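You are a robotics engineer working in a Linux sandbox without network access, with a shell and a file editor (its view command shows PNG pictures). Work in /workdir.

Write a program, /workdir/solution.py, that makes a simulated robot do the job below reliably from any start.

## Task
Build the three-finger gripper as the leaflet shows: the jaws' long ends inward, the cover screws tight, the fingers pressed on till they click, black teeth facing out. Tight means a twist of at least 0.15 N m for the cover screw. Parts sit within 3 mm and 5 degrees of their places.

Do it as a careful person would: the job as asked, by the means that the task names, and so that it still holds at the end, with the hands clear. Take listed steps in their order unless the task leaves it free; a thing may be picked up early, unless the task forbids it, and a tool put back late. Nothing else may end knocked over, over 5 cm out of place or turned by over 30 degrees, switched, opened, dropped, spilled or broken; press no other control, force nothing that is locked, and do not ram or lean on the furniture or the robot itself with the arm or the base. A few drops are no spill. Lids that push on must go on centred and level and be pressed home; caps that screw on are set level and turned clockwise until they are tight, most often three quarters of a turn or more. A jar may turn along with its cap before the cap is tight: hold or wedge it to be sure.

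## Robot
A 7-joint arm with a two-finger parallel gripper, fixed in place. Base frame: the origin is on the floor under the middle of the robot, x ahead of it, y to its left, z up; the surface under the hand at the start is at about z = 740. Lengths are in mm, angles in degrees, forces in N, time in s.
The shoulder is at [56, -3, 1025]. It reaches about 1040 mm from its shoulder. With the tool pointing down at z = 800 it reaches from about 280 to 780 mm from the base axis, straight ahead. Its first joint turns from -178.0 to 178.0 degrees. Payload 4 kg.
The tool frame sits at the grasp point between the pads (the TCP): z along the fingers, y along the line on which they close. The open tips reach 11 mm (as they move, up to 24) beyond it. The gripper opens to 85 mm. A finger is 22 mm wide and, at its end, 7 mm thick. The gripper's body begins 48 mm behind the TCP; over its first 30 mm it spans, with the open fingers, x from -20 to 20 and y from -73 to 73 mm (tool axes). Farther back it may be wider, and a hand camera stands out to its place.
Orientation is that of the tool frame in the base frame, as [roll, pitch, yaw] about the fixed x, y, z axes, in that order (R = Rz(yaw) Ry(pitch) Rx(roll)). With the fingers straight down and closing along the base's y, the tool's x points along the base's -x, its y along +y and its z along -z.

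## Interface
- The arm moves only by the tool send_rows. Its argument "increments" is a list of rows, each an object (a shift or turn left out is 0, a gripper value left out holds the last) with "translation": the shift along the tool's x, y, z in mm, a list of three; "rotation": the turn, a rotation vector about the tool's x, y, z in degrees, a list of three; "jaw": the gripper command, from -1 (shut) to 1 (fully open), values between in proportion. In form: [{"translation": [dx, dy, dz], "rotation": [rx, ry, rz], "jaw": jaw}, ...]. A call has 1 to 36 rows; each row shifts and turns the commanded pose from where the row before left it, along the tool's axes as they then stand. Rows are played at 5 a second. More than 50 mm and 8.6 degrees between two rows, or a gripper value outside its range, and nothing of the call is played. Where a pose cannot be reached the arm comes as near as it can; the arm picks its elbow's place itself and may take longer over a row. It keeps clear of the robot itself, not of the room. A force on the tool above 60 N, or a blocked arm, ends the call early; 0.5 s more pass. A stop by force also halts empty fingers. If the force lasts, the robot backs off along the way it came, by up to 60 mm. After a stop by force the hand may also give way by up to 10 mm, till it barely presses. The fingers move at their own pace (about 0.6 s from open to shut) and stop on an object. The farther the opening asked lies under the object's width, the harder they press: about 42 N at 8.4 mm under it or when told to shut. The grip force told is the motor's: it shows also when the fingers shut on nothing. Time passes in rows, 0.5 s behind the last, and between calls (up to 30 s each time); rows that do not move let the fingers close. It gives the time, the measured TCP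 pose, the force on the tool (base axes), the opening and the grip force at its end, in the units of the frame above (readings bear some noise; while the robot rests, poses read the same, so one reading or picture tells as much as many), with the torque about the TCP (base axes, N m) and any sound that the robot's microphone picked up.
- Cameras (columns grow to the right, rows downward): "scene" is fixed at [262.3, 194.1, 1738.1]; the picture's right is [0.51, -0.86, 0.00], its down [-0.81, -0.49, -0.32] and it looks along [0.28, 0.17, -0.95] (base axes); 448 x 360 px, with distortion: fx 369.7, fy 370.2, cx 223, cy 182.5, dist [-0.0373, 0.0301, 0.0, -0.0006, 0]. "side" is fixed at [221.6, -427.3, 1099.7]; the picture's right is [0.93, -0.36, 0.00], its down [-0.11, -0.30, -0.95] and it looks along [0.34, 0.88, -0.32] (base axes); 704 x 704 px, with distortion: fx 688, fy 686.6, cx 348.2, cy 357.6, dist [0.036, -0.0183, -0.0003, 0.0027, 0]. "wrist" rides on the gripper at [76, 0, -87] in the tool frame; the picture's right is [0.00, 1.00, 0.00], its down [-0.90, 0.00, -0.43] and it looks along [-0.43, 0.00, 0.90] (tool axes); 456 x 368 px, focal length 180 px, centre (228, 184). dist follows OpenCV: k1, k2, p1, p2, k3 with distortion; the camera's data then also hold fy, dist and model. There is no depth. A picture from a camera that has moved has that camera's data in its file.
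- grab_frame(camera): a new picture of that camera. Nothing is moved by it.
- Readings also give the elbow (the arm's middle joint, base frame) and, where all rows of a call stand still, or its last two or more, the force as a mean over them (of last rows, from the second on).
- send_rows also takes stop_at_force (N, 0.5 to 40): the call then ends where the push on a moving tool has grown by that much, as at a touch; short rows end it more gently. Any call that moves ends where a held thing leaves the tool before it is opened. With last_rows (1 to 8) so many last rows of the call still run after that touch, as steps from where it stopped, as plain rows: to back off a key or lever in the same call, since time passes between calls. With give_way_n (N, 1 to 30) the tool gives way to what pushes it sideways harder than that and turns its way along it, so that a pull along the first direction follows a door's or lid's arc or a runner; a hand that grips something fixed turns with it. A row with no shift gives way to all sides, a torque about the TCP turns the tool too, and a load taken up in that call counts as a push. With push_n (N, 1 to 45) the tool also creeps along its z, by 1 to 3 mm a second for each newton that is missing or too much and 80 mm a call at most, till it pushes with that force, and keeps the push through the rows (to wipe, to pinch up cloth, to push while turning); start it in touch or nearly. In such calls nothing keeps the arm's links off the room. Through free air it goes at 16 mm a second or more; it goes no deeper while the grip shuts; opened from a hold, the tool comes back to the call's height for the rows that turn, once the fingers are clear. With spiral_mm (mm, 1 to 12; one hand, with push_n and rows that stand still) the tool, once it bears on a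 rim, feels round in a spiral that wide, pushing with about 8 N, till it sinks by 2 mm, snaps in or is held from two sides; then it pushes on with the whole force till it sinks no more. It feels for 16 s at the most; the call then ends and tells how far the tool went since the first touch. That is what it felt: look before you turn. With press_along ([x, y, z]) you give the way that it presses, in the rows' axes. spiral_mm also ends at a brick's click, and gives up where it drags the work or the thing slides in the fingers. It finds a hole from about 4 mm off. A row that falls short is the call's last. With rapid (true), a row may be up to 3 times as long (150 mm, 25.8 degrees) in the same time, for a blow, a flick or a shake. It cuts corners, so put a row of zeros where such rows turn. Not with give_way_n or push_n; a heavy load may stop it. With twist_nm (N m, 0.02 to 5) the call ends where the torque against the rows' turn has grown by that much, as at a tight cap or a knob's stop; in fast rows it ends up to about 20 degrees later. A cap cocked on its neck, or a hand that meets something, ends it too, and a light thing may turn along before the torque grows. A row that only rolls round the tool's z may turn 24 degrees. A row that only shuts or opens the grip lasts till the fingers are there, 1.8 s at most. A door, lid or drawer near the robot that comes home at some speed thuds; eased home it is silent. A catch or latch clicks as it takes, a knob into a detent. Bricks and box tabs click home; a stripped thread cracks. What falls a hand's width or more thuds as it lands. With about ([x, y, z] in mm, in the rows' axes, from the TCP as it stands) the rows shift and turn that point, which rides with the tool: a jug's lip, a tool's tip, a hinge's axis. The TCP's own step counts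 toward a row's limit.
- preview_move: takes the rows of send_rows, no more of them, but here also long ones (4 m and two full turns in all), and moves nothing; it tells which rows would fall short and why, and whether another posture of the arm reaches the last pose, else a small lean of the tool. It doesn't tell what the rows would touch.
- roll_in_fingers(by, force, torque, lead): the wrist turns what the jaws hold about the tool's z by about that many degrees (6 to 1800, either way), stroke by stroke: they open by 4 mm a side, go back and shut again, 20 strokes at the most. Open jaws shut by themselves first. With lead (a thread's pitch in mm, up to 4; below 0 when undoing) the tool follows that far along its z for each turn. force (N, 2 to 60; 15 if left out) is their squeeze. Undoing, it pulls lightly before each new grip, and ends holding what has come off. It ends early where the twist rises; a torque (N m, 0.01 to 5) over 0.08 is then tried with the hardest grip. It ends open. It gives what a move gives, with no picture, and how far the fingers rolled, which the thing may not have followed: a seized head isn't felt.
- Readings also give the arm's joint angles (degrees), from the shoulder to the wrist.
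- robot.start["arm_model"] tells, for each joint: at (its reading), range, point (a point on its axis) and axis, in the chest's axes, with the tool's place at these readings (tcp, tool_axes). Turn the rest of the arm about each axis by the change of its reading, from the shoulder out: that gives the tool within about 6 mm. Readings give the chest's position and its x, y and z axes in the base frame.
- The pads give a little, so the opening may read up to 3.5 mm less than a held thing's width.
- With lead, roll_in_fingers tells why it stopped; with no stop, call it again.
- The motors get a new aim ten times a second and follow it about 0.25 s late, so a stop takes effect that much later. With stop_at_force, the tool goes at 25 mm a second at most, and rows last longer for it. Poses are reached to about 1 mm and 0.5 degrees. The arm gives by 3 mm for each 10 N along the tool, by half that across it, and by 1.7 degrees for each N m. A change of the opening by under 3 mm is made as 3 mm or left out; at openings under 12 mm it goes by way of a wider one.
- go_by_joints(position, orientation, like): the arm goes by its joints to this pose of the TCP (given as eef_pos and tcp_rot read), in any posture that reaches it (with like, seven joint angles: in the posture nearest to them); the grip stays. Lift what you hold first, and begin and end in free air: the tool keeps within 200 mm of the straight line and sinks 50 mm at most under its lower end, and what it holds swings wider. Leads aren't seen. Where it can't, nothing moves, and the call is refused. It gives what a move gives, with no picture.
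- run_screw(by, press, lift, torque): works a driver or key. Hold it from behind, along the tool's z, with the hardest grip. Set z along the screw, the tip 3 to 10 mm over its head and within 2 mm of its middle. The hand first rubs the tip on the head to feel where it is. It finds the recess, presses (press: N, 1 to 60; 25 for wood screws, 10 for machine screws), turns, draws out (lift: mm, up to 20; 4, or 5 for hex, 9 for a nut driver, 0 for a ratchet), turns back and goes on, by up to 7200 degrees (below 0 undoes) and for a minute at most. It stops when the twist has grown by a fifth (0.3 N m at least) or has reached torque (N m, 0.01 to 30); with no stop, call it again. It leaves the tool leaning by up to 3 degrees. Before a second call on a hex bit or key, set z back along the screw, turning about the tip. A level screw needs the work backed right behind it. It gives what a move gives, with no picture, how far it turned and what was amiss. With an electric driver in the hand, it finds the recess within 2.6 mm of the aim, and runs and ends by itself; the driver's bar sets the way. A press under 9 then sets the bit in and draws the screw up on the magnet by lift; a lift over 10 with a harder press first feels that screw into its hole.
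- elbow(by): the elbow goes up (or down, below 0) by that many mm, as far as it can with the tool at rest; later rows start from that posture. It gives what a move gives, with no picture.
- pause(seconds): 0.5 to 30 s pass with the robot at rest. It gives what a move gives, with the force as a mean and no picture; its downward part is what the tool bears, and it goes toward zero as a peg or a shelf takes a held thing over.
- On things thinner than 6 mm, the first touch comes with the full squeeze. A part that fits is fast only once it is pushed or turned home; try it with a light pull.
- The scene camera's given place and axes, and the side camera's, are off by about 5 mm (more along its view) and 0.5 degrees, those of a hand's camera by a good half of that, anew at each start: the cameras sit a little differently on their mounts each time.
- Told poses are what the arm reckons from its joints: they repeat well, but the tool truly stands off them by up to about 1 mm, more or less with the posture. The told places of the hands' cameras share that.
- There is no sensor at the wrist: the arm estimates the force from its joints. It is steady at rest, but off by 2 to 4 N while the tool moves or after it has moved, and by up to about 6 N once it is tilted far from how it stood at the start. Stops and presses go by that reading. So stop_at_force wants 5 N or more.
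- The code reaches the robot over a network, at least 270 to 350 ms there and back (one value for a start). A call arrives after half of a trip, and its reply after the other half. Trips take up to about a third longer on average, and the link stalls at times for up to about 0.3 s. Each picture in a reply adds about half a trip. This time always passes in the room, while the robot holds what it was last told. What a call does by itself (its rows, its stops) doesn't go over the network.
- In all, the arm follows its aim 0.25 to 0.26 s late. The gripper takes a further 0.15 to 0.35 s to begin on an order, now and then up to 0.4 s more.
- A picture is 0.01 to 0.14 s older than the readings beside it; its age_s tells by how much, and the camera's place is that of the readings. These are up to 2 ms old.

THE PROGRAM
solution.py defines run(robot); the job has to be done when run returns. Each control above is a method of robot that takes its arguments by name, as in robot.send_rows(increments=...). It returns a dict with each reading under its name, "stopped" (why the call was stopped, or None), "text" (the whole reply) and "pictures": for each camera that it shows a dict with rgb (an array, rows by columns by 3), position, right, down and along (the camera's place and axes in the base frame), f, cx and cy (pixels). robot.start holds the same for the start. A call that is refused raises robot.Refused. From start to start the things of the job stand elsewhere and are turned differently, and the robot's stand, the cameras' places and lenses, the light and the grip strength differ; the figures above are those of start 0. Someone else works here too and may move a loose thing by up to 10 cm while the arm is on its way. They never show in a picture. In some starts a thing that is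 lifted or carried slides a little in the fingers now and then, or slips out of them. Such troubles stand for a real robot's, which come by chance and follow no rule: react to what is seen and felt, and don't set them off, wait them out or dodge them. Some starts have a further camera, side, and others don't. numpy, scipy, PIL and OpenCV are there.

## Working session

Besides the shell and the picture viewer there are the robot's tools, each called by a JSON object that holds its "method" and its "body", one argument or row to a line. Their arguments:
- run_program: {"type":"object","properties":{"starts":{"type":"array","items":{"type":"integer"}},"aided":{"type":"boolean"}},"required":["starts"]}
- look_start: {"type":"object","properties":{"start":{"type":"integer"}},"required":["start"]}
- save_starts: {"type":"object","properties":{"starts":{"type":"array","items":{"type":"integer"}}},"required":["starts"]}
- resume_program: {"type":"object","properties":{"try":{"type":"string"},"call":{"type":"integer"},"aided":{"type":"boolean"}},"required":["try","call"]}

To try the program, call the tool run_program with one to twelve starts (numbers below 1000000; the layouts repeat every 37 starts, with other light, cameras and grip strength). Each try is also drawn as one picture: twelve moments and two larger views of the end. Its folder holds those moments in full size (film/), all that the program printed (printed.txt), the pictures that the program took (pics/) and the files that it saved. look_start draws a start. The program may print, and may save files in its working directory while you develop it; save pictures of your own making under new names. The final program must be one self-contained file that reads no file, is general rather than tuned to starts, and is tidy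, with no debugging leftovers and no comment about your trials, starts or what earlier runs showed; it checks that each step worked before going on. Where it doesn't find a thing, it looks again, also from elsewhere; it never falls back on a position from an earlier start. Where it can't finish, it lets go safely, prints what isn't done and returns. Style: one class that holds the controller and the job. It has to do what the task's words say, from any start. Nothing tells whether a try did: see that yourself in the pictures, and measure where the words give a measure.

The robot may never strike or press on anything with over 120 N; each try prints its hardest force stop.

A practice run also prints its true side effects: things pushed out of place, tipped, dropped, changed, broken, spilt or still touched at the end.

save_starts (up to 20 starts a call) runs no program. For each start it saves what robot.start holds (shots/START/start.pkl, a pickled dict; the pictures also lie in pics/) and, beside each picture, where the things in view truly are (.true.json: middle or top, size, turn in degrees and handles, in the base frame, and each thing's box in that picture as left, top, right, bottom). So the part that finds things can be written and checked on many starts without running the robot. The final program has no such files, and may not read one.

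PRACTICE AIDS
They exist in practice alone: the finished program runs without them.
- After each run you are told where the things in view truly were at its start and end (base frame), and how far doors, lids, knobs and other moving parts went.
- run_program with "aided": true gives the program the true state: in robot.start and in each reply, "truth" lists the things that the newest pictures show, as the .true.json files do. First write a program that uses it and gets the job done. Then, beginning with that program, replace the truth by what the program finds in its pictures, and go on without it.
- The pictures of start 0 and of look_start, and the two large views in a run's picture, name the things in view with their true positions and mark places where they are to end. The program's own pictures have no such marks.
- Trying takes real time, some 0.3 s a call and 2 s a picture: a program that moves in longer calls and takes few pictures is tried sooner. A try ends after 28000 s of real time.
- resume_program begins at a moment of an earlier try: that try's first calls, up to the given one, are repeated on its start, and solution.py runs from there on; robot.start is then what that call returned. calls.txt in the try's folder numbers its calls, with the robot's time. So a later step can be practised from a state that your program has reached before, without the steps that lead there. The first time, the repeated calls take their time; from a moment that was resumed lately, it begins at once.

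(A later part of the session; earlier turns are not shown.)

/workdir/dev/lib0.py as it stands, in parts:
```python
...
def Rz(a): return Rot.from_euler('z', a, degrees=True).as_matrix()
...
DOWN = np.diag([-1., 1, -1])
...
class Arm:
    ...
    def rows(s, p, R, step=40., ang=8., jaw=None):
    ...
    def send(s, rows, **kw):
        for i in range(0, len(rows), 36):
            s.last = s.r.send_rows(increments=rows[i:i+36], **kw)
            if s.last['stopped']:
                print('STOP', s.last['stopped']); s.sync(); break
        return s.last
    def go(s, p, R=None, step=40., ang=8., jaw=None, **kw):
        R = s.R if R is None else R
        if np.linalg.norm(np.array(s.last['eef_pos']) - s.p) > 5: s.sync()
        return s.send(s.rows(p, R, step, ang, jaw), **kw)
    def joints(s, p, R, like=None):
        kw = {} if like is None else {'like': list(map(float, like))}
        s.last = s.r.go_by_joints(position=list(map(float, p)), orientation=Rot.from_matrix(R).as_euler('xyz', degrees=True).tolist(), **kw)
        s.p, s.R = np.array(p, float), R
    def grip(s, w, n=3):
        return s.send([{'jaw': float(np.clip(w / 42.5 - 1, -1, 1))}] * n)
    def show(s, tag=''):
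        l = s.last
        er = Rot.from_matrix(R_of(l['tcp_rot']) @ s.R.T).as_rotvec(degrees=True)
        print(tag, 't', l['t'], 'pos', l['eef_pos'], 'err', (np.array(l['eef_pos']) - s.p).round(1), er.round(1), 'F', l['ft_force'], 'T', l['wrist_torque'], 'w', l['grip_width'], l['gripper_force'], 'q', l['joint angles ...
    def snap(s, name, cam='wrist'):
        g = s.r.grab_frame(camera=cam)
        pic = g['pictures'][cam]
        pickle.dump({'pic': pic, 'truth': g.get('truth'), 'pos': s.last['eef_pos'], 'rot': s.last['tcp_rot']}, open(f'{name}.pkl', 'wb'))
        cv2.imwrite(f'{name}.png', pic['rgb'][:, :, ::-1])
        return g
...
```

View /workdir/view/a.png

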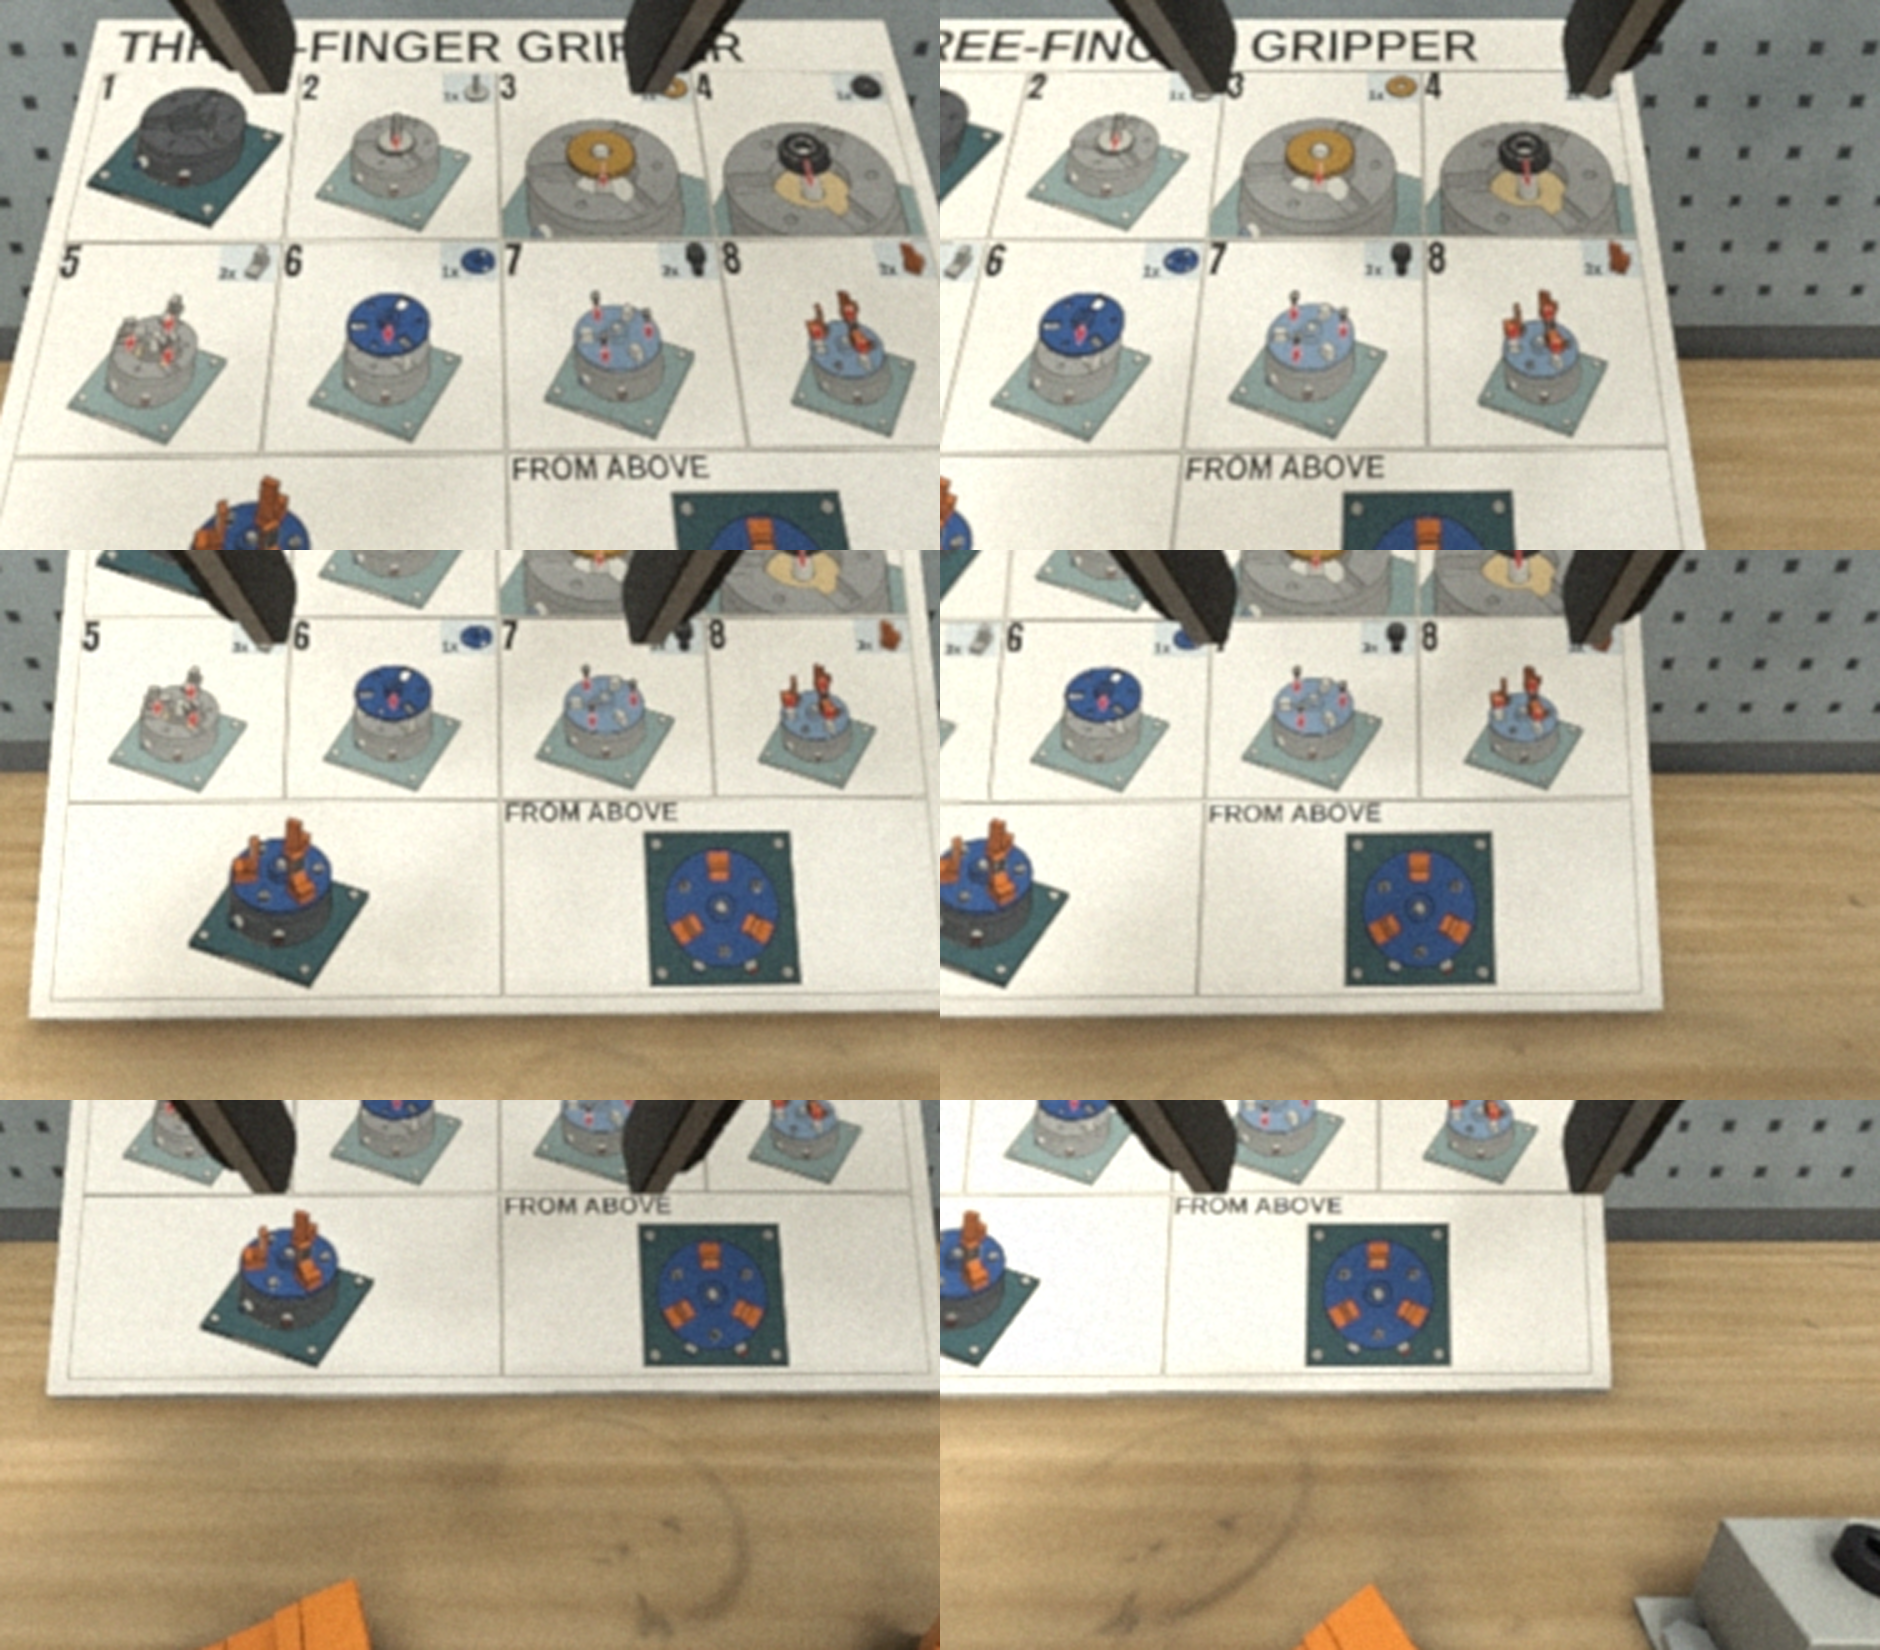

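View /workdir/view/b.png

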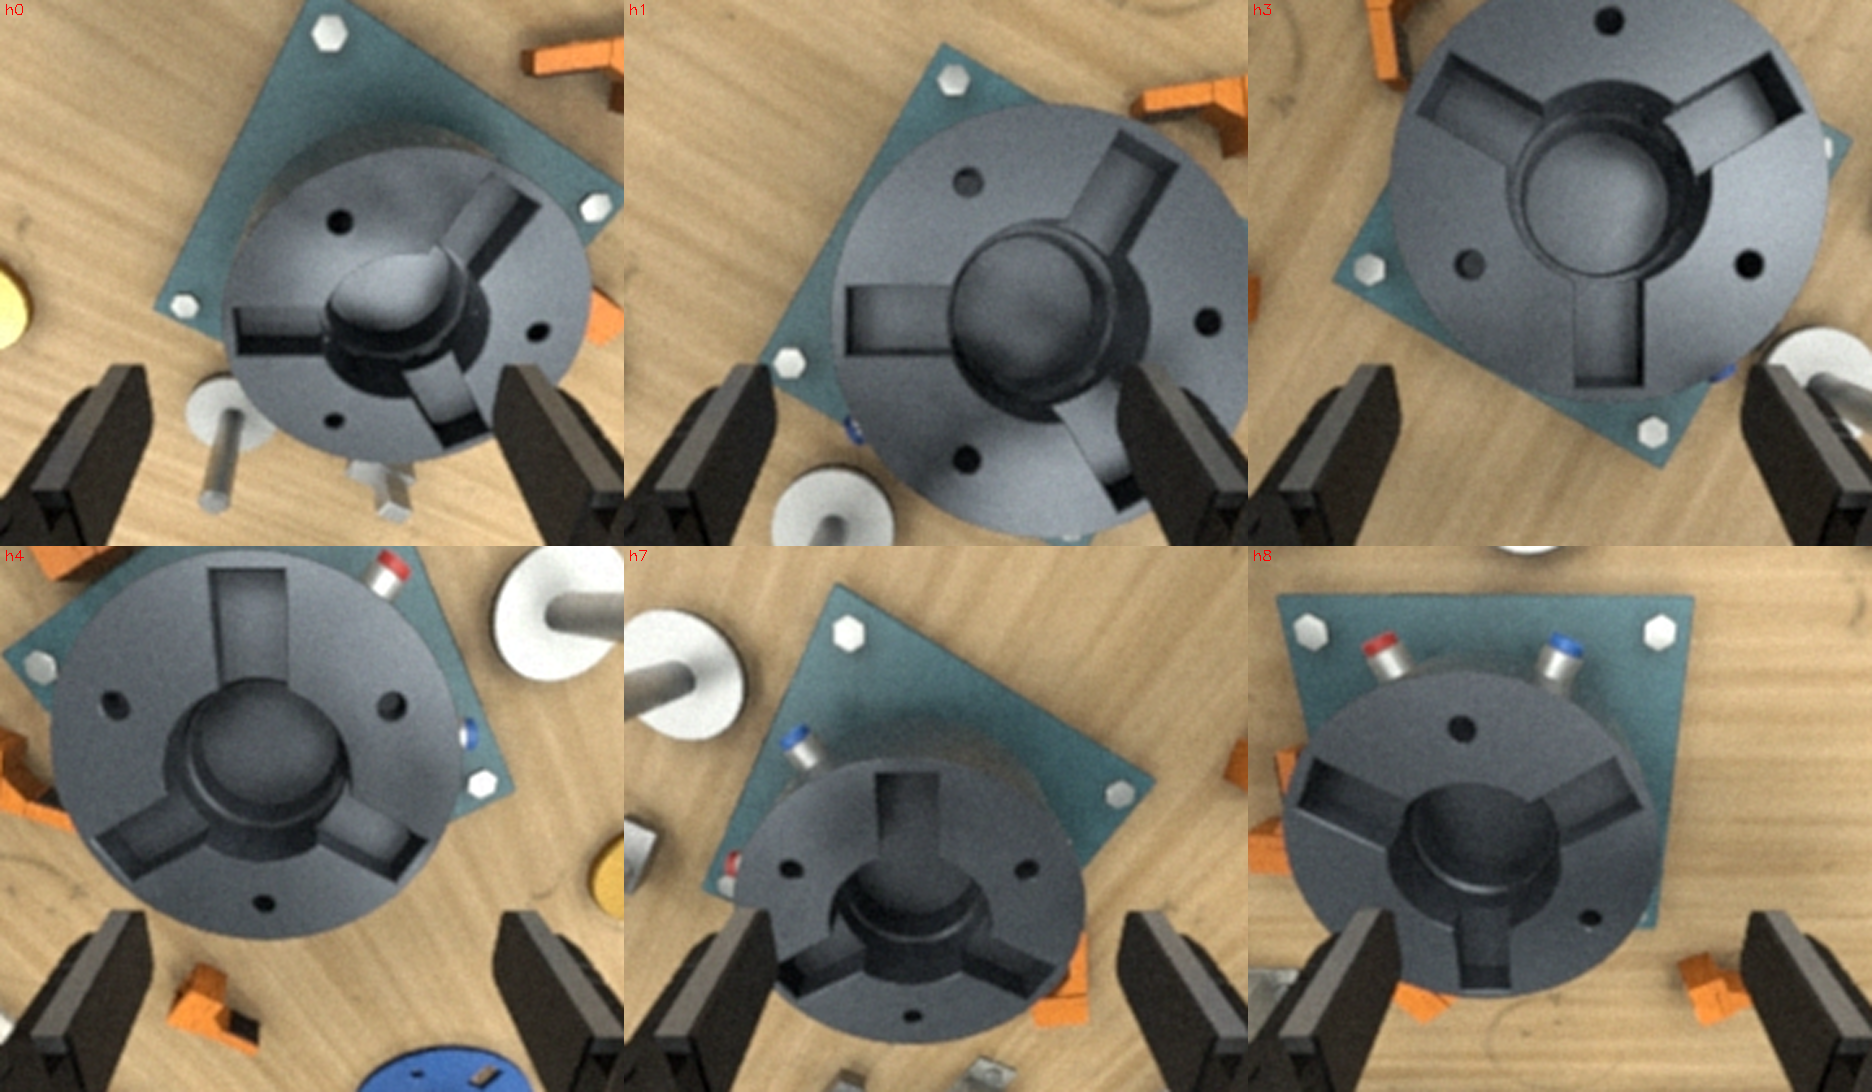

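```bash
cd /workdir; cat > dev/geo.py <<'E'
from types import SimpleNamespace as Record

import cv2
import numpy as np
from scipy import ndimage
from scipy.spatial.transform import Rotation


# ---------------------------------------------------------------- poses

def turn(vector):
    """Rotation matrix of a rotation vector in degrees."""
    return cv2.Rodrigues(np.radians(np.asarray(vector, float)))[0]


def turn_vector(matrix):
    return Rotation.from_matrix(matrix[:3, :3]).as_rotvec(degrees=True)


def pose(position=(0, 0, 0), rotation=(0, 0, 0)):
    """4 x 4 pose from a position and a rotation vector or matrix."""
    result = np.eye(4)
    result[:3, :3] = turn(rotation) if np.ndim(rotation) == 1 else rotation
    result[:3, 3] = position
    return result


def spin(degrees):
    return pose(rotation=(0, 0, degrees))


def inverse(frame):
    return pose(-frame[:3, :3].T @ frame[:3, 3], frame[:3, :3].T)


def apply(frame, points):
    return np.asarray(points, float) @ frame[:3, :3].T + frame[:3, 3]


def shifted(frame, shift):
    return pose(frame[:3, 3] + shift, frame[:3, :3])


def unit(vectors):
    vectors = np.asarray(vectors, float)
    return vectors / np.maximum(np.linalg.norm(vectors, axis=-1, keepdims=True), 1e-9)


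def heading(vector):
    return float(np.degrees(np.arctan2(vector[1], vector[0])))


def wrap(degrees, period=360.0):
    return (degrees + period / 2) % period - period / 2


# ---------------------------------------------------------------- solids

def drum(radius, bottom, top, top_radius=None, at=np.eye(4)):
    """A cylinder or a cone's frustum round the z axis of a frame."""
    top_radius = radius if top_radius is None else top_radius
    return Record(round=True, frame=at, back=inverse(at), radii=(radius, top_radius), ends=(bottom, top))


def prism(outline, bottom, top, at=np.eye(4)):
    """A convex, counter-clockwise outline in x and y, drawn out along z."""
    outline = np.asarray(outline, float)
    normals = unit(np.roll(outline, -1, 0) - outline)[:, ::-1] * (1, -1)
    return Record(round=False, frame=at, back=inverse(at), outline=outline, normals=normals,
                  offsets=(normals * outline).sum(1), ends=(bottom, top))


def block(x, y, z, at=np.eye(4)):
    return prism([(x[0], y[0]), (x[1], y[0]), (x[1], y[1]), (x[0], y[1])], *z, at=at)


def piece_distance(piece, points):
    local = apply(piece.back, points)
    bottom, top = piece.ends
    height = local[..., 2]
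    if piece.round:
        slope = (piece.radii[1] - piece.radii[0]) / (top - bottom)
        radius = piece.radii[0] + slope * (np.clip(height, bottom, top) - bottom)
        side = (np.hypot(local[..., 0], local[..., 1]) - radius) / np.hypot(1, slope)
    else:
        side = (local[..., :2] @ piece.normals.T - piece.offsets).max(-1)
    return np.maximum(side, np.maximum(bottom - height, height - top))


def distance(shape, points):
    """Signed distance (a lower bound outside) from a shape, in its own frame."""
    result = np.min([piece_distance(piece, points) for piece in shape.solids], 0)
    for piece in shape.cuts:
        result = np.maximum(result, -piece_distance(piece, points))
    return result


def line_points(start, end, spacing):
    start, end = np.asarray(start, float), np.asarray(end, float)
    count = max(1, round(np.linalg.norm(end - start) / spacing))
    share = (np.arange(count)[:, None] + 0.5) / count
    return start + share * (end - start), np.tile(unit(end - start), (count, 1))


def piece_edges(piece, spacing):
    """Points on the edges of a piece, and the edges' directions there."""
    runs = []
    if piece.round:
        for radius, height in zip(piece.radii, piece.ends):
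            count = max(12, round(2 * np.pi * radius / spacing))
            angle = 2 * np.pi * (np.arange(count) + 0.5) / count
            cos, sin, zero = np.cos(angle), np.sin(angle), np.zeros(count)
            runs.append((np.c_[radius * cos, radius * sin, zero + height], np.c_[-sin, cos, zero]))
    else:
        for corner, following in zip(piece.outline, np.roll(piece.outline, -1, 0)):
            runs += [line_points([*corner, height], [*following, height], spacing) for height in piece.ends]
            runs.append(line_points([*corner, piece.ends[0]], [*corner, piece.ends[1]], spacing))
    points, directions = (np.vstack(column) for column in zip(*runs))
    return apply(piece.frame, points), directions @ piece.frame[:3, :3].T


def filled_share(shape, points, directions):
    """How much of a small circle round each edge point lies in the material."""
    first = unit(np.cross(directions, (0.31, 0.53, 0.79)))
    second = np.cross(directions, first)
    angle = np.linspace(0, 2 * np.pi, 36, endpoint=False)[:, None, None]
    return (distance(shape, points + 0.2 * (np.cos(angle) * first + np.sin(angle) * second)) < 0).mean(0)


def make_shape(solids, cuts=(), spacing=2.0):
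    """Solids less cuts, with points along the creases that are left."""
    shape = Record(solids=list(solids), cuts=list(cuts), spacing=spacing)
    points, directions = (np.vstack(column) for column in
                          zip(*(piece_edges(piece, spacing) for piece in [*solids, *cuts])))
    share = filled_share(shape, points, directions)
    crease = (share > 0.05) & (share < 0.95) & (np.abs(share - 0.5) > 0.07)
    shape.points, shape.directions = points[crease], directions[crease]
    corners = np.vstack([piece_edges(piece, spacing)[0] for piece in solids])
    shape.centre = (corners.min(0) + corners.max(0)) / 2
    shape.radius = np.linalg.norm(corners - shape.centre, axis=1).max()
    return shape


def contour(shape, eye):
    """The shape's creases and its round sides' outlines as seen from an eye in its frame."""
    runs = []
    for piece in (piece for piece in shape.solids if piece.round):
        x, y, z = apply(piece.back, eye)
        (low, high), (bottom, top) = piece.radii, piece.ends
        level = (low + (high - low) * (z - bottom) / (top - bottom)) / max(np.hypot(x, y), 1e-6)
        if abs(level) < 0.95:
            for angle in np.arctan2(y, x) + np.arccos(level) * np.array([1, -1]):
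                way = np.array([np.cos(angle), np.sin(angle)])
                runs.append(line_points(apply(piece.frame, [*(low * way), bottom]),
                                        apply(piece.frame, [*(high * way), top]), shape.spacing))
    if not runs:
        return shape.points, shape.directions
    points, directions = (np.vstack(column) for column in zip(*runs))
    outside = np.abs(distance(shape, points)) < 0.1
    return np.vstack([shape.points, points[outside]]), np.vstack([shape.directions, directions[outside]])


def hidden(points, eye, shape, frame, margin):
    """Which points have a shape, grown by a margin, between them and the eye."""
    points, eye = apply(inverse(frame), points), apply(inverse(frame), eye)
    rays = unit(eye - points)
    along = ((shape.centre - points) * rays).sum(1)
    miss = np.linalg.norm(points + along[:, None] * rays - shape.centre, axis=1)
    reach = shape.radius + max(margin, 0) + 1
    run = np.maximum(along - reach, 0.8)
    limit = np.minimum(along + reach, np.linalg.norm(eye - points, axis=1))
    result = np.zeros(len(points), bool)
    live = np.flatnonzero((miss < reach) & (run < limit))
    while len(live):
        gap = distance(shape, points[live] + run[live, None] * rays[live]) - margin
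        result[live[gap < 0]] = True
        run[live] += np.maximum(gap, 1.2)
        live = live[(gap >= 0) & (run[live] < limit[live])]
    return result
E
cat > dev/vis0.py <<'E'
from geo import *
import pickle
from scipy.optimize import least_squares
def load(f):
    d = pickle.load(open(f, 'rb')); p = d['pic']
    Rm = np.array([p['right'], p['down'], p['along']]).T
    u, _, vt = np.linalg.svd(Rm)
    v = Record(told=pose(p['position'], u @ vt), f=p['f'], fy=p.get('fy', p['f']), c=np.array([p['cx'], p['cy']]), rgb=p['rgb'], dist=p.get('dist'),
               tool=pose(d['pos'], Rotation.from_euler('xyz', d['rot'], degrees=True).as_matrix()), truth=d.get('truth'), name=f)
    v.frame = v.told
    v.img = cv2.GaussianBlur(p['rgb'].astype(np.float32), (0, 0), 0.5)
    return v
def project(v, pts, frame=None, fs=1.0):
    q = apply(inverse(v.frame if frame is None else frame), pts)
    xy = q[..., :2] / q[..., 2:]
    if v.dist is not None:
        k1, k2, p1, p2, k3 = v.dist; x, y = xy[..., 0], xy[..., 1]; r2 = x*x+y*y; g = 1+k1*r2+k2*r2*r2+k3*r2**3
        xy = np.stack([x*g+2*p1*x*y+p2*(r2+2*x*x), y*g+p1*(r2+2*y*y)+2*p2*x*y], -1)
    return xy * [v.f*fs, v.fy*fs] + v.c + PIX
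PIX = -0.5
def backproject(v, px, z):
    d = v.frame[:3, :3] @ np.r_[(np.array(px) - v.c - PIX) / [v.f, v.fy], 1]
    return v.frame[:3, 3] + d * (z - v.frame[2, 3]) / d[2]
def search(v, px, nrm, rng):
    s = np.arange(-rng - 1, rng + 1.01, 0.5)
    tan = nrm[:, ::-1] * (1, -1)
    acc = 0
    for t in (-1, 0, 1):
        g = (px[:, None] + s[None, :, None] * nrm[:, None] + t * tan[:, None]).astype(np.float32)
        acc = acc + cv2.remap(v.img, g[..., 0], g[..., 1], cv2.INTER_CUBIC, borderMode=cv2.BORDER_REPLICATE) / 3
    d = np.linalg.norm(acc[:, 2:] - acc[:, :-2], axis=2) / np.sqrt(3)
    s = s[1:-1]
    pk = (d[:, 1:-1] >= d[:, :-2]) & (d[:, 1:-1] > d[:, 2:])
    sc = np.where(pk, np.minimum(d[:, 1:-1], 25) * np.exp(-0.5 * (s[1:-1] / (0.6 * rng)) ** 2), 0)
    i = sc.argmax(1) + 1; k = np.arange(len(px))
    a, b, c = d[k, i - 1], d[k, i], d[k, i + 1]
    off = s[i] + 0.25 * (a - c) / np.minimum(a - 2 * b + c, -1e-6)
    return off, np.where(sc.max(1) > 0, b, 0)
def grip_shape(w):
    return make_shape([block((-12, 12), sorted((s * w / 2, s * (w / 2 + 14))), (-32, tip(w) + 1)) for s in (1, -1)] + [block((-21, 21), (-75, 75), (-90, tip(w) - 37))], spacing=20)
def tip(w): return 11 + np.sqrt(57.15**2 - (w / 2 - 5) ** 2) - np.sqrt(57.15**2 - 37.5**2)
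def visible(v, shape, T, others=()):
    eye = v.frame[:3, 3]
    p, d = contour(shape, apply(inverse(T), eye))
    W = apply(T, p)
    ok = ~hidden(W, eye, shape, T, -0.15)
    for s, F, m in others: ok &= ~hidden(W, eye, s, F, m)
    px = project(v, W); h, w = v.rgb.shape[:2]
    ok &= (px[:, 0] > 4) & (px[:, 0] < w - 5) & (px[:, 1] > 4) & (px[:, 1] < h - 5)
    return p[ok], d[ok]
def overlay(v, items, sc=4, pad=12, box=None):
    im = cv2.resize(v.rgb[:, :, ::-1], None, fx=sc, fy=sc, interpolation=cv2.INTER_CUBIC); allp = []
    for shape, T, others in items:
        p, d = visible(v, shape, T, others); px = project(v, apply(T, p)); allp.append(px)
        for q in (px + 0.5) * sc - 0.5: cv2.circle(im, tuple(np.round(q * 8).astype(int)), 7, (0, 255, 0), -1, cv2.LINE_AA, 3)
    allp = np.vstack(allp)
    if box is None:
        lo = np.maximum(allp.min(0) - pad, 0).astype(int); hi = (allp.max(0) + pad).astype(int)
    else:
        c = ((allp.min(0) + allp.max(0)) / 2).astype(int); lo = np.maximum(c - box // 2, 0); hi = lo + box
    return im[lo[1]*sc:hi[1]*sc, lo[0]*sc:hi[0]*sc]
def tile(ims, cols, out):
    h = max(i.shape[0] for i in ims); w = max(i.shape[1] for i in ims)
    ims = [np.pad(i, ((0, h - i.shape[0]), (0, w - i.shape[1]), (0, 0))) for i in ims]
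    while len(ims) % cols: ims.append(np.zeros_like(ims[0]))
    cv2.imwrite(out, np.vstack([np.hstack(ims[i:i+cols]) for i in range(0, len(ims), cols)]))

def bundle(views, build, P, free, ranges=(5, 3, 2, 1.5, 1.5), prior={}, others=lambda v: [], verbose=True):
    """P: dict of params. build(P)->(shape,T). camera params c0..c5, fs; per-view offsets v{i}_{k}"""
    def cam(P, i, v):
        fr = v.told @ pose([P.get(f'c{k}', 0) for k in range(3)], [P.get(f'c{k}', 0) for k in range(3, 6)])
        return pose(fr[:3, 3] + [P.get(f'v{i}_{k}', 0) for k in range(3)], turn([P.get(f'v{i}_{k}', 0) for k in range(3, 6)]) @ fr[:3, :3])
    for rng in ranges:
        shape, T = build(P); obs = []
        for i, v in enumerate(views):
            v.frame = cam(P, i, v)
            p, d = visible(v, shape, T, others(v)); W = apply(T, p); D = d @ T[:3, :3].T
            px = project(v, W, fs=P.get('fs', 1)); t = project(v, W + D, fs=P.get('fs', 1)) - px
            n = unit(t)[:, ::-1] * (1, -1)
            off, st = search(v, px, n, rng)
            obs.append((p, d, px, n, off, np.clip((st - 2) / 10, 0, 1) * (np.linalg.norm(t, axis=1) > 0.25 * np.median(np.linalg.norm(t, axis=1)))))
        from scipy.spatial import cKDTree
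        Js = []
        for name in free:
            Q = dict(P); e = 0.001 if name == 'fs' else 0.05; Q[name] = P.get(name, 1 if name == 'fs' else 0) + e
            geom = not (name[0] in 'cv' and name[1].isdigit()) and name != 'fs'
            sh2, T2 = build(Q) if geom else (shape, T); col = []
            for i, (v, (p, d, px, n, off, w)) in enumerate(zip(views, obs)):
                fr = cam(Q, i, v); p2 = p
                if geom:
                    pp, dd = contour(sh2, apply(inverse(T2), fr[:3, 3]))
                    dist, j = cKDTree(np.c_[pp, 3 * np.abs(dd)]).query(np.c_[p, 3 * np.abs(d)])
                    dl = pp[j] - p; dl -= (dl * d).sum(1)[:, None] * d
                    dl[np.linalg.norm(dl, axis=1) > 0.15] = 0
                    p2 = p + dl
                col.append(((project(v, apply(T2, p2), fr, Q.get('fs', 1)) - px) * n).sum(1) / e)
            Js.append(np.concatenate(col))
        J = np.array(Js).T; r = np.concatenate([o[4] for o in obs]); w0 = np.concatenate([o[5] for o in obs])
        x = np.zeros(len(free)); cur = np.array([P.get(k, 1 if k == 'fs' else 0) for k in free], float)
        sig = np.array([prior.get(k, (0, 1e9))[1] for k in free]); mu = np.array([prior.get(k, (0, 1e9))[0] for k in free])
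        for it in range(8):
            e = r - J @ x; w = w0 / (1 + (e / (0.2 * rng)) ** 2) / 1.0
            H = J.T @ (J * w[:, None]) + np.diag(1 / sig ** 2 + 0.3)
            x = np.linalg.solve(H, J.T @ (w * r) + (mu - cur) / sig ** 2)
        for k, a in zip(free, cur + x): P[k] = a
        if verbose: print(rng, 'n', len(r), 'med', np.median(np.abs(e[w0 > 0.5])).round(3))
    for i, v in enumerate(views): v.frame = cam(P, i, v)
    return P
E
cat > dev/m1.py <<'E'
from vis0 import *
vs=[load(f'../runs/005_start0/h{i}.pkl') for i in range(9)]
np.set_printoptions(precision=2,suppress=True)
print(inverse(vs[0].tool)@vs[0].told); print(inverse(vs[3].tool)@vs[3].told)
def tri(obs):
    A=0;b=0
    for v,px in obs:
        d=unit(v.frame[:3,:3]@np.r_[(np.array(px)-v.c)/v.f,1]); M=np.eye(3)-np.outer(d,d); A=A+M; b=b+M@v.frame[:3,3]
    return np.linalg.solve(A,b)
def P(x,y,c,r): return ((x-624*c)/2.6+108,(y-546*r)/2.6+80)
print('hole near fittings',tri([(vs[8],P(1462,729,2,1)),(vs[7],P(791,869,1,1)),(vs[4],P(391,706,0,1)),(vs[0],P(334,421,0,0))]))
print('hole',tri([(vs[8],P(1591,918,2,1)),(vs[7],P(1027,869,1,1)),(vs[4],P(264,904,0,1)),(vs[0],P(340,221,0,0))]))
for p in (P(1278,596,2,1),P(1693,598,2,1)): print(backproject(vs[8],p,748))
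print(tri([(vs[8],P(1693,598,2,1)),(vs[7],P(836,584,1,1)),(vs[0],P(154,308,0,0))]))
E
cd dev; python3 m1.py
```

```text
[[ -0.    -0.9   -0.43  76.52]
 [  1.     0.    -0.     0.15]
 [  0.    -0.43   0.9  -87.47]
 [  0.     0.     0.     1.  ]]
[[ -0.    -0.9   -0.43  77.16]
 [  1.    -0.     0.    -0.4 ]
 [ -0.    -0.43   0.9  -86.56]
 [  0.     0.     0.     1.  ]]
hole near fittings [531.44 301.07 818.33]
hole [597.16 339.22 818.42]
[498.21 222.66 748.  ]
[499.03 382.4  748.  ]
[499.66 377.81 755.4 ]
```

```bash
cd /workdir/dev; cat > m2.py <<'E'
from vis0 import *
vs=[load(f'../runs/005_start0/h{i}.pkl') for i in range(9)]
def build(P):
    top=P['top']
    sol=[block((-P['plx'],P['plx']),(-P['ply'],P['ply']),(0,P['plz'])),drum(P['R'],P['plz'],top)]
    cuts=[drum(P['r1'],P['z1'],top),drum(P['r2'],P['z2'],P['z1'])]
    for k in range(3):
        cuts+=[block((10,P['pr']),(-P['pw'],P['pw']),(P['pz'],top),spin(120*k)),drum(P['hr'],top-10,top,at=spin(120*k+60)@pose((P['hR'],0,0)))]
    return make_shape(sol,cuts), pose((P['x'],P['y'],740),(0,0,P['a']))
P=dict(x=575,y=301,a=0,top=77,plx=76,ply=76,plz=13,R=60,r1=28,z1=50,r2=25,z2=28,pr=55,pw=9.5,pz=63,hr=4.2,hR=44)
G=grip_shape(85)
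oth=lambda v:[(G,v.tool,2)]
cams=[f'c{k}' for k in range(6)]
prior={**{f'c{k}':(0,30) for k in range(3)},**{f'c{k}':(0,3) for k in range(3,6)}}
pv=[f'v{i}_{k}' for i in range(9) for k in range(6)]
prior.update({k:(0,1.5 if int(k[-1])<3 else 0.3) for k in pv})
bundle(vs,build,P,['x','y','a','top','plx','ply','plz','R']+cams,(6,5,4,3),prior,oth)
print({k:round(float(v),2) for k,v in P.items()})
bundle(vs,build,P,[k for k in P],(3,3,2,2),prior,oth)
print({k:round(float(v),2) for k,v in P.items()})
bundle(vs,build,P,[k for k in P]+pv,(2,1.5,1.5),prior,oth)
print({k:round(float(v),2) for k,v in P.items()})
s,T=build(P)
tile([overlay(vs[i],[(s,T,oth(vs[i]))],3,box=210) for i in (0,1,3,4,7,8)],3,'../view/a.png')
E
time python3 m2.py
```

```text
6 n 7288 med 0.697
5 n 7441 med 0.396
4 n 7484 med 0.378
3 n 7491 med 0.363
{'x': 574.83, 'y': 300.25, 'a': 0.11, 'top': 72.91, 'plx': 78.0, 'ply': 77.81, 'plz': 9.97, 'R': 59.52, 'r1': 28.0, 'z1': 50.0, 'r2': 25.0, 'z2': 28.0, 'pr': 55.0, 'pw': 9.5, 'pz': 63.0, 'hr': 4.2, 'hR': 44.0, 'c0': -2.99, 'c1': -2.93, 'c2': 4.39, 'c3': -0.16, 'c4': 0.08, 'c5': -0.25}
3 n 7490 med 0.259
3 n 7645 med 0.256
2 n 7640 med 0.243
2 n 7636 med 0.246
{'x': 574.98, 'y': 299.76, 'a': 0.15, 'top': 72.29, 'plx': 79.23, 'ply': 79.05, 'plz': 8.22, 'R': 60.39, 'r1': 28.39, 'z1': 48.48, 'r2': 25.24, 'z2': 32.6, 'pr': 56.3, 'pw': 9.76, 'pz': 59.09, 'hr': 3.88, 'hR': 44.58, 'c0': -3.12, 'c1': -3.19, 'c2': 2.82, 'c3': -0.1, 'c4': 0.11, 'c5': -0.28}
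2 n 7640 med 0.199
1.5 n 7661 med 0.186
1.5 n 7733 med 0.184
{'x': 575.19, 'y': 299.57, 'a': -0.06, 'top': 71.35, 'plx': 79.81, 'ply': 79.73, 'plz': 6.77, 'R': 60.8, 'r1': 28.61, 'z1': 47.42, 'r2': 25.38, 'z2': 31.47, 'pr': 56.7, 'pw': 9.82, 'pz': 58.07, 'hr': 3.87, 'hR': 44.91, 'c0': -3.04, 'c1': -3.6, 'c2': 2.6, 'c3': -0.08, 'c4': 0.06, 'c5': -0.07, 'v0_0': 0.32, 'v0_1': -0.1, 'v0_2': -0.12, 'v0_3': -0.01, 'v0_4': 0.04, 'v0_5': 0.03, 'v1_0': -0.33, 'v1_1': 0.06, 'v1_2': -0.23, 'v1_3': -0.03, 'v1_4': -0.15, 'v1_5': -0.06, 'v2_0': 0.11, 'v2_1': 0.01, 'v2_2': -0.13, 'v2_3': -0.04, 'v2_4': -0.07, 'v2_5': -0.02, 'v3_0': -0.33, 'v3_1': -0.07, 'v3_2': -0.32, 'v3_3': 0.15, 'v3_4': -0.05, 'v3_5': -0.05, 'v4_0': 0.02, 'v4_1': 0.09, 'v4_2': 0.02, 'v4_3': -0.04, 'v4_4': -0.09, 'v4_5': -0.02, 'v5_0': 0.01, 'v5_1': 0.12, 'v5_2': -0.01, 'v5_3': -0.03, 'v5_4': -0.1, 'v5_5': -0.01, 'v6_0': 0.37, 'v6_1': -0.0, 'v6_2': 0.15, 'v6_3': 0.05, 'v6_4': 0.03, 'v6_5': -0.03, 'v7_0': -0.27, 'v7_1': 0.21, 'v7_2': 0.01, 'v7_3': -0.0, 'v7_4': -0.11, 'v7_5': 0.07, 'v8_0': 0.07, 'v8_1': -0.27, 'v8_2': 0.41, 'v8_3': 0.16, 'v8_4': -0.04, 'v8_5': 0.09}
real	0m12.991s
user	0m12.008s
sys	0m1.117s
```

View /workdir/view/a.png

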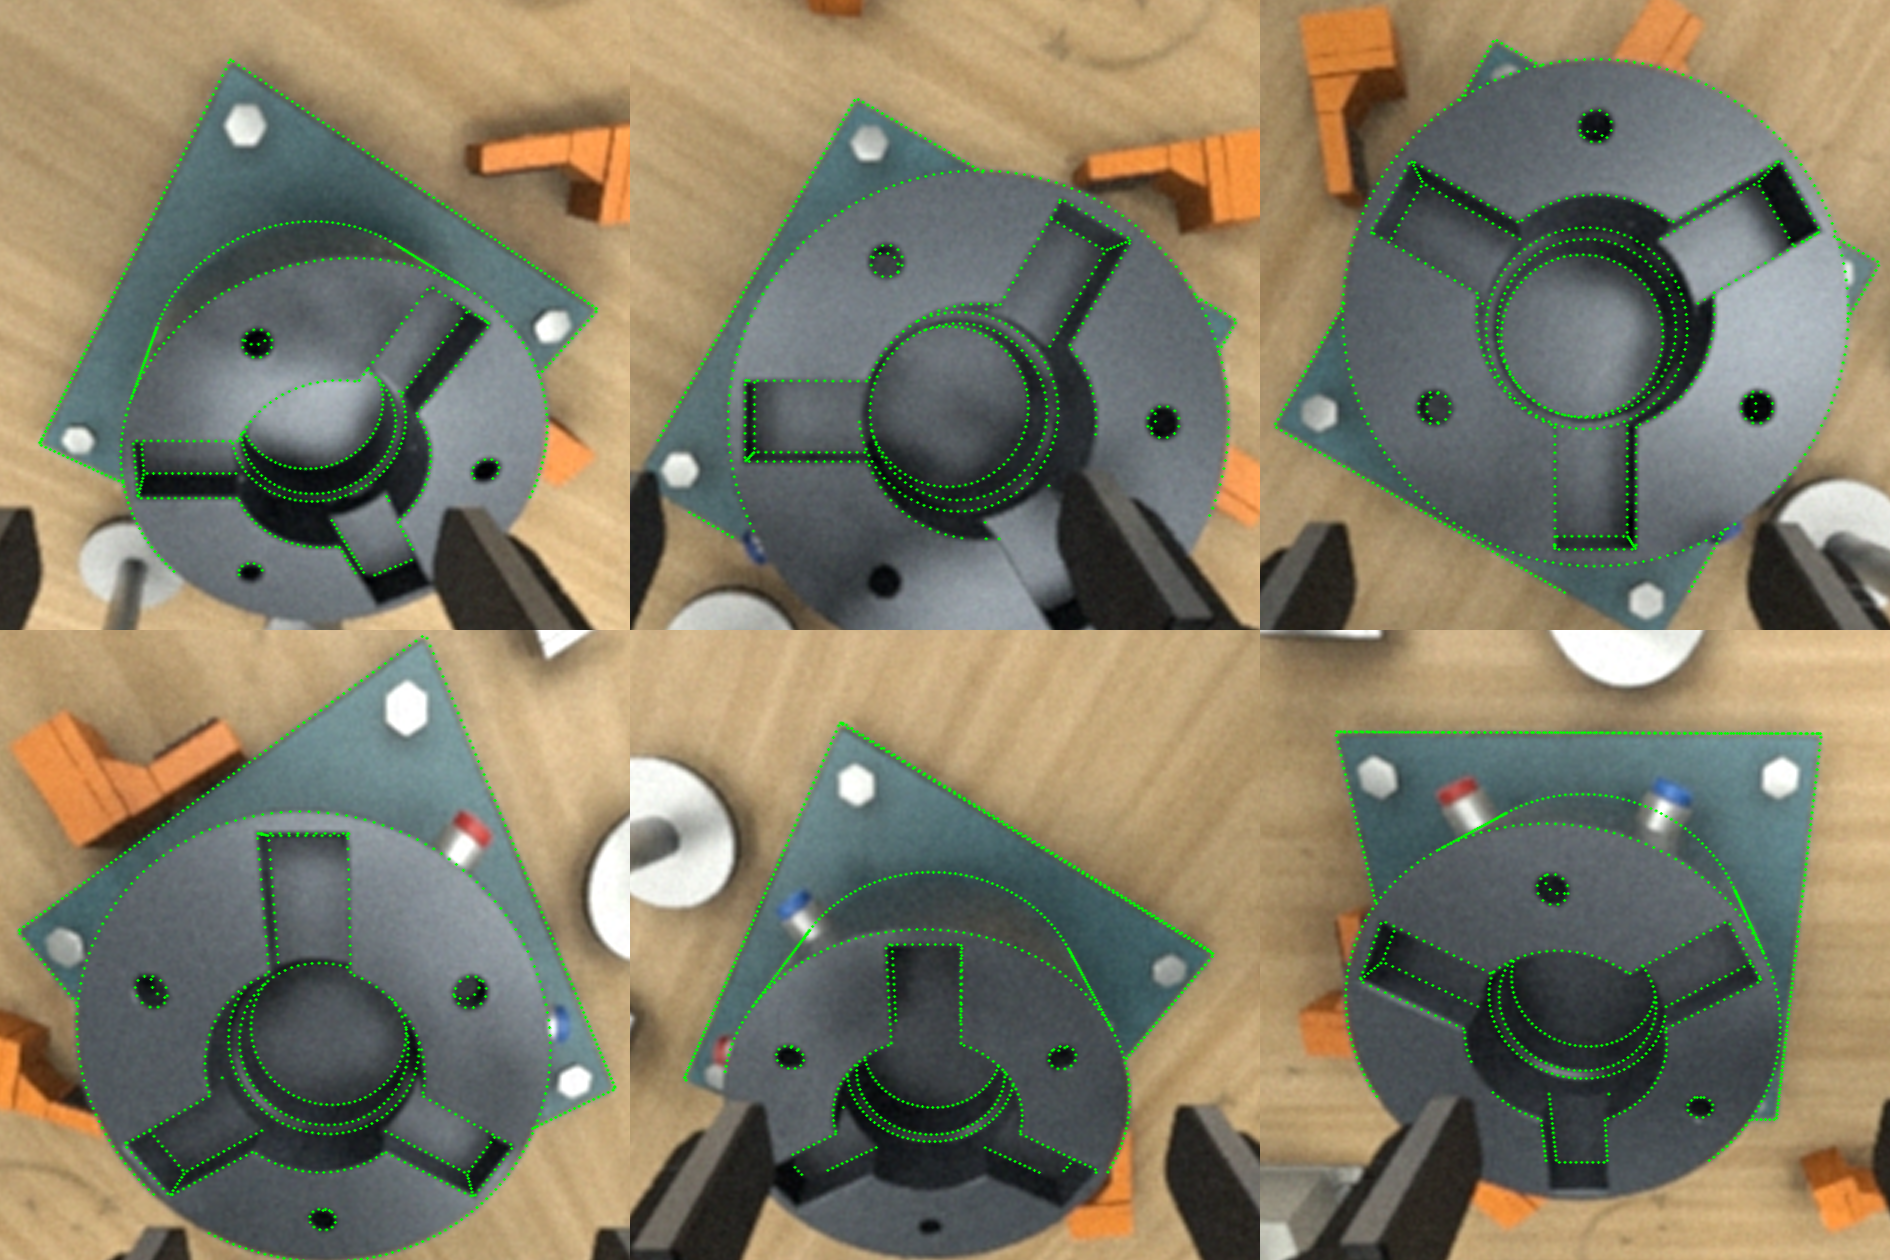

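```bash
cd /workdir; cat >> dev/lib0.py <<'E'
    def still(s, n=2): return s.send([{}] * n)
    def touch(s, depth, force=6, step=1.0, d=(0, 0, -1.)):
        r = s.send(s.rows(s.p + np.array(d) * depth, s.R, step), stop_at_force=force)
        return r
def tip(w): return 11 + np.sqrt(57.15**2 - (w / 2 - 6.5) ** 2) - np.sqrt(57.15**2 - 36**2)
E
cat dev/lib0.py > solution.py; cat >> solution.py <<'E'

def run(robot):
    a = Arm(robot)
    D = lambda y: Rz(y) @ DOWN
    a.joints([450, 100, 950], D(-110), [10, 20, 0, 90, 0, 70, 70])
    for w in (85, 55, 14):
        a.go([450, 100, 740 + tip(w) + 30]); a.grip(w); a.go([450, 100, 740 + tip(w) + 6]); a.still(); a.show(f'before {w}')
        a.touch(14); a.show(f'table w{w} tip {tip(w):.1f}')
        if w == 85: print(a.last['text'])
        a.still(3); a.show('  still')
        a.go(a.p + [0, 0, 10]); a.still(); a.show('  up')
    a.go([450, 100, 880]); a.grip(0)
    for nm, xy, z in (('top', (575 - 22, 300 + 38), 815), ('floor', (575, 300), 780)):
        a.go([*xy, 880]); a.go([*xy, z + 24 + 5]); a.touch(20); a.show(nm); a.go([*xy, 880])
    S = np.array([221.6, -427.3, 1099.7]) + 230 * np.array([0.3361, 0.8846, -0.3232])
    def display(nm, drop, yaws=(-110.8, -200.8)):
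        a.go([a.p[0], a.p[1], 920]); a.still(); a.snap(nm + '_hand')
        back = a.p.copy(), a.R
        for i, y in enumerate(yaws):
            a.go(S + [0, 0, drop], D(y)); a.still(); a.snap(f'{nm}_s{i}', 'side')
        a.go(*back)
    def pick(xy, z, w, yaw, op=None):
        a.go([a.p[0], a.p[1], 900]); a.go([*xy, 900], D(yaw), jaw=(op or w + 20) / 42.5 - 1)
        a.go([*xy, z + tip(w) + 20]); a.go([*xy, z + tip(w)], step=8); a.grip(0, 2); a.show('grip')
    def put(xy, z, w):
        a.go([*xy, 900]); a.go([*xy, z + tip(w) + 20]); a.go([*xy, z + tip(w) + 0.5], step=6); a.grip(w + 14, 2); a.go([*xy, 900])
    pick((359, 38), 762, 12, -33 - 90); display('jaw', 70, (-110.8, -155, -200.8)); put((359, 38), 762, 12)
    pick((459, 316), 790, 14, -120); display('piston', 90)
    a.go([575, 300, 900]); a.still(); a.snap('piston_over'); a.go([575, 300, 740 + 50 + 50 + 24 + 5], step=10); a.still(); a.snap('piston_in')
    a.touch(34, 8); a.show('piston down'); a.snap('piston_down'); a.grip(30); a.go([575, 300, 900]); a.still(); a.snap('piston_done')
    pick((456, 454), 741, 55, -120); display('ring', 60, (-110.8,))
    a.go([575, 300, 900]); a.still(); a.snap('ring_over'); a.go([575, 300, 840 + tip(55)], step=10); a.still(); a.snap('ring_in')
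    a.touch(34, 8); a.show('ring down'); a.snap('ring_down'); a.grip(65); print(a.last['text']); a.go([575, 300, 900]); a.still(); a.snap('ring_done')
    a.go([700, 106, 900], D(-90))
    pick((700, 106), 777, 13, -90); display('screw', 50); put((700, 106), 777, 13)
    pick((700, 8), 838, 18, -180); a.go([700, 8, 960]); 
    back = a.p.copy(), a.R
    for i, y in enumerate((-110.8, -200.8)):
        a.go(S + [20, 60, 90], D(y)); a.still(); a.snap(f'key_s{i}', 'side')
    a.snap('key_hand'); a.go(*back); a.go([700, 8, 900], step=10); a.touch(36, 8); a.show('key back');a.touch(10, 8); a.grip(60); a.go([700, 8, 950])
    print([t for t in a.snap('end', 'scene')['truth']])
E
```

```text
(no output)
```

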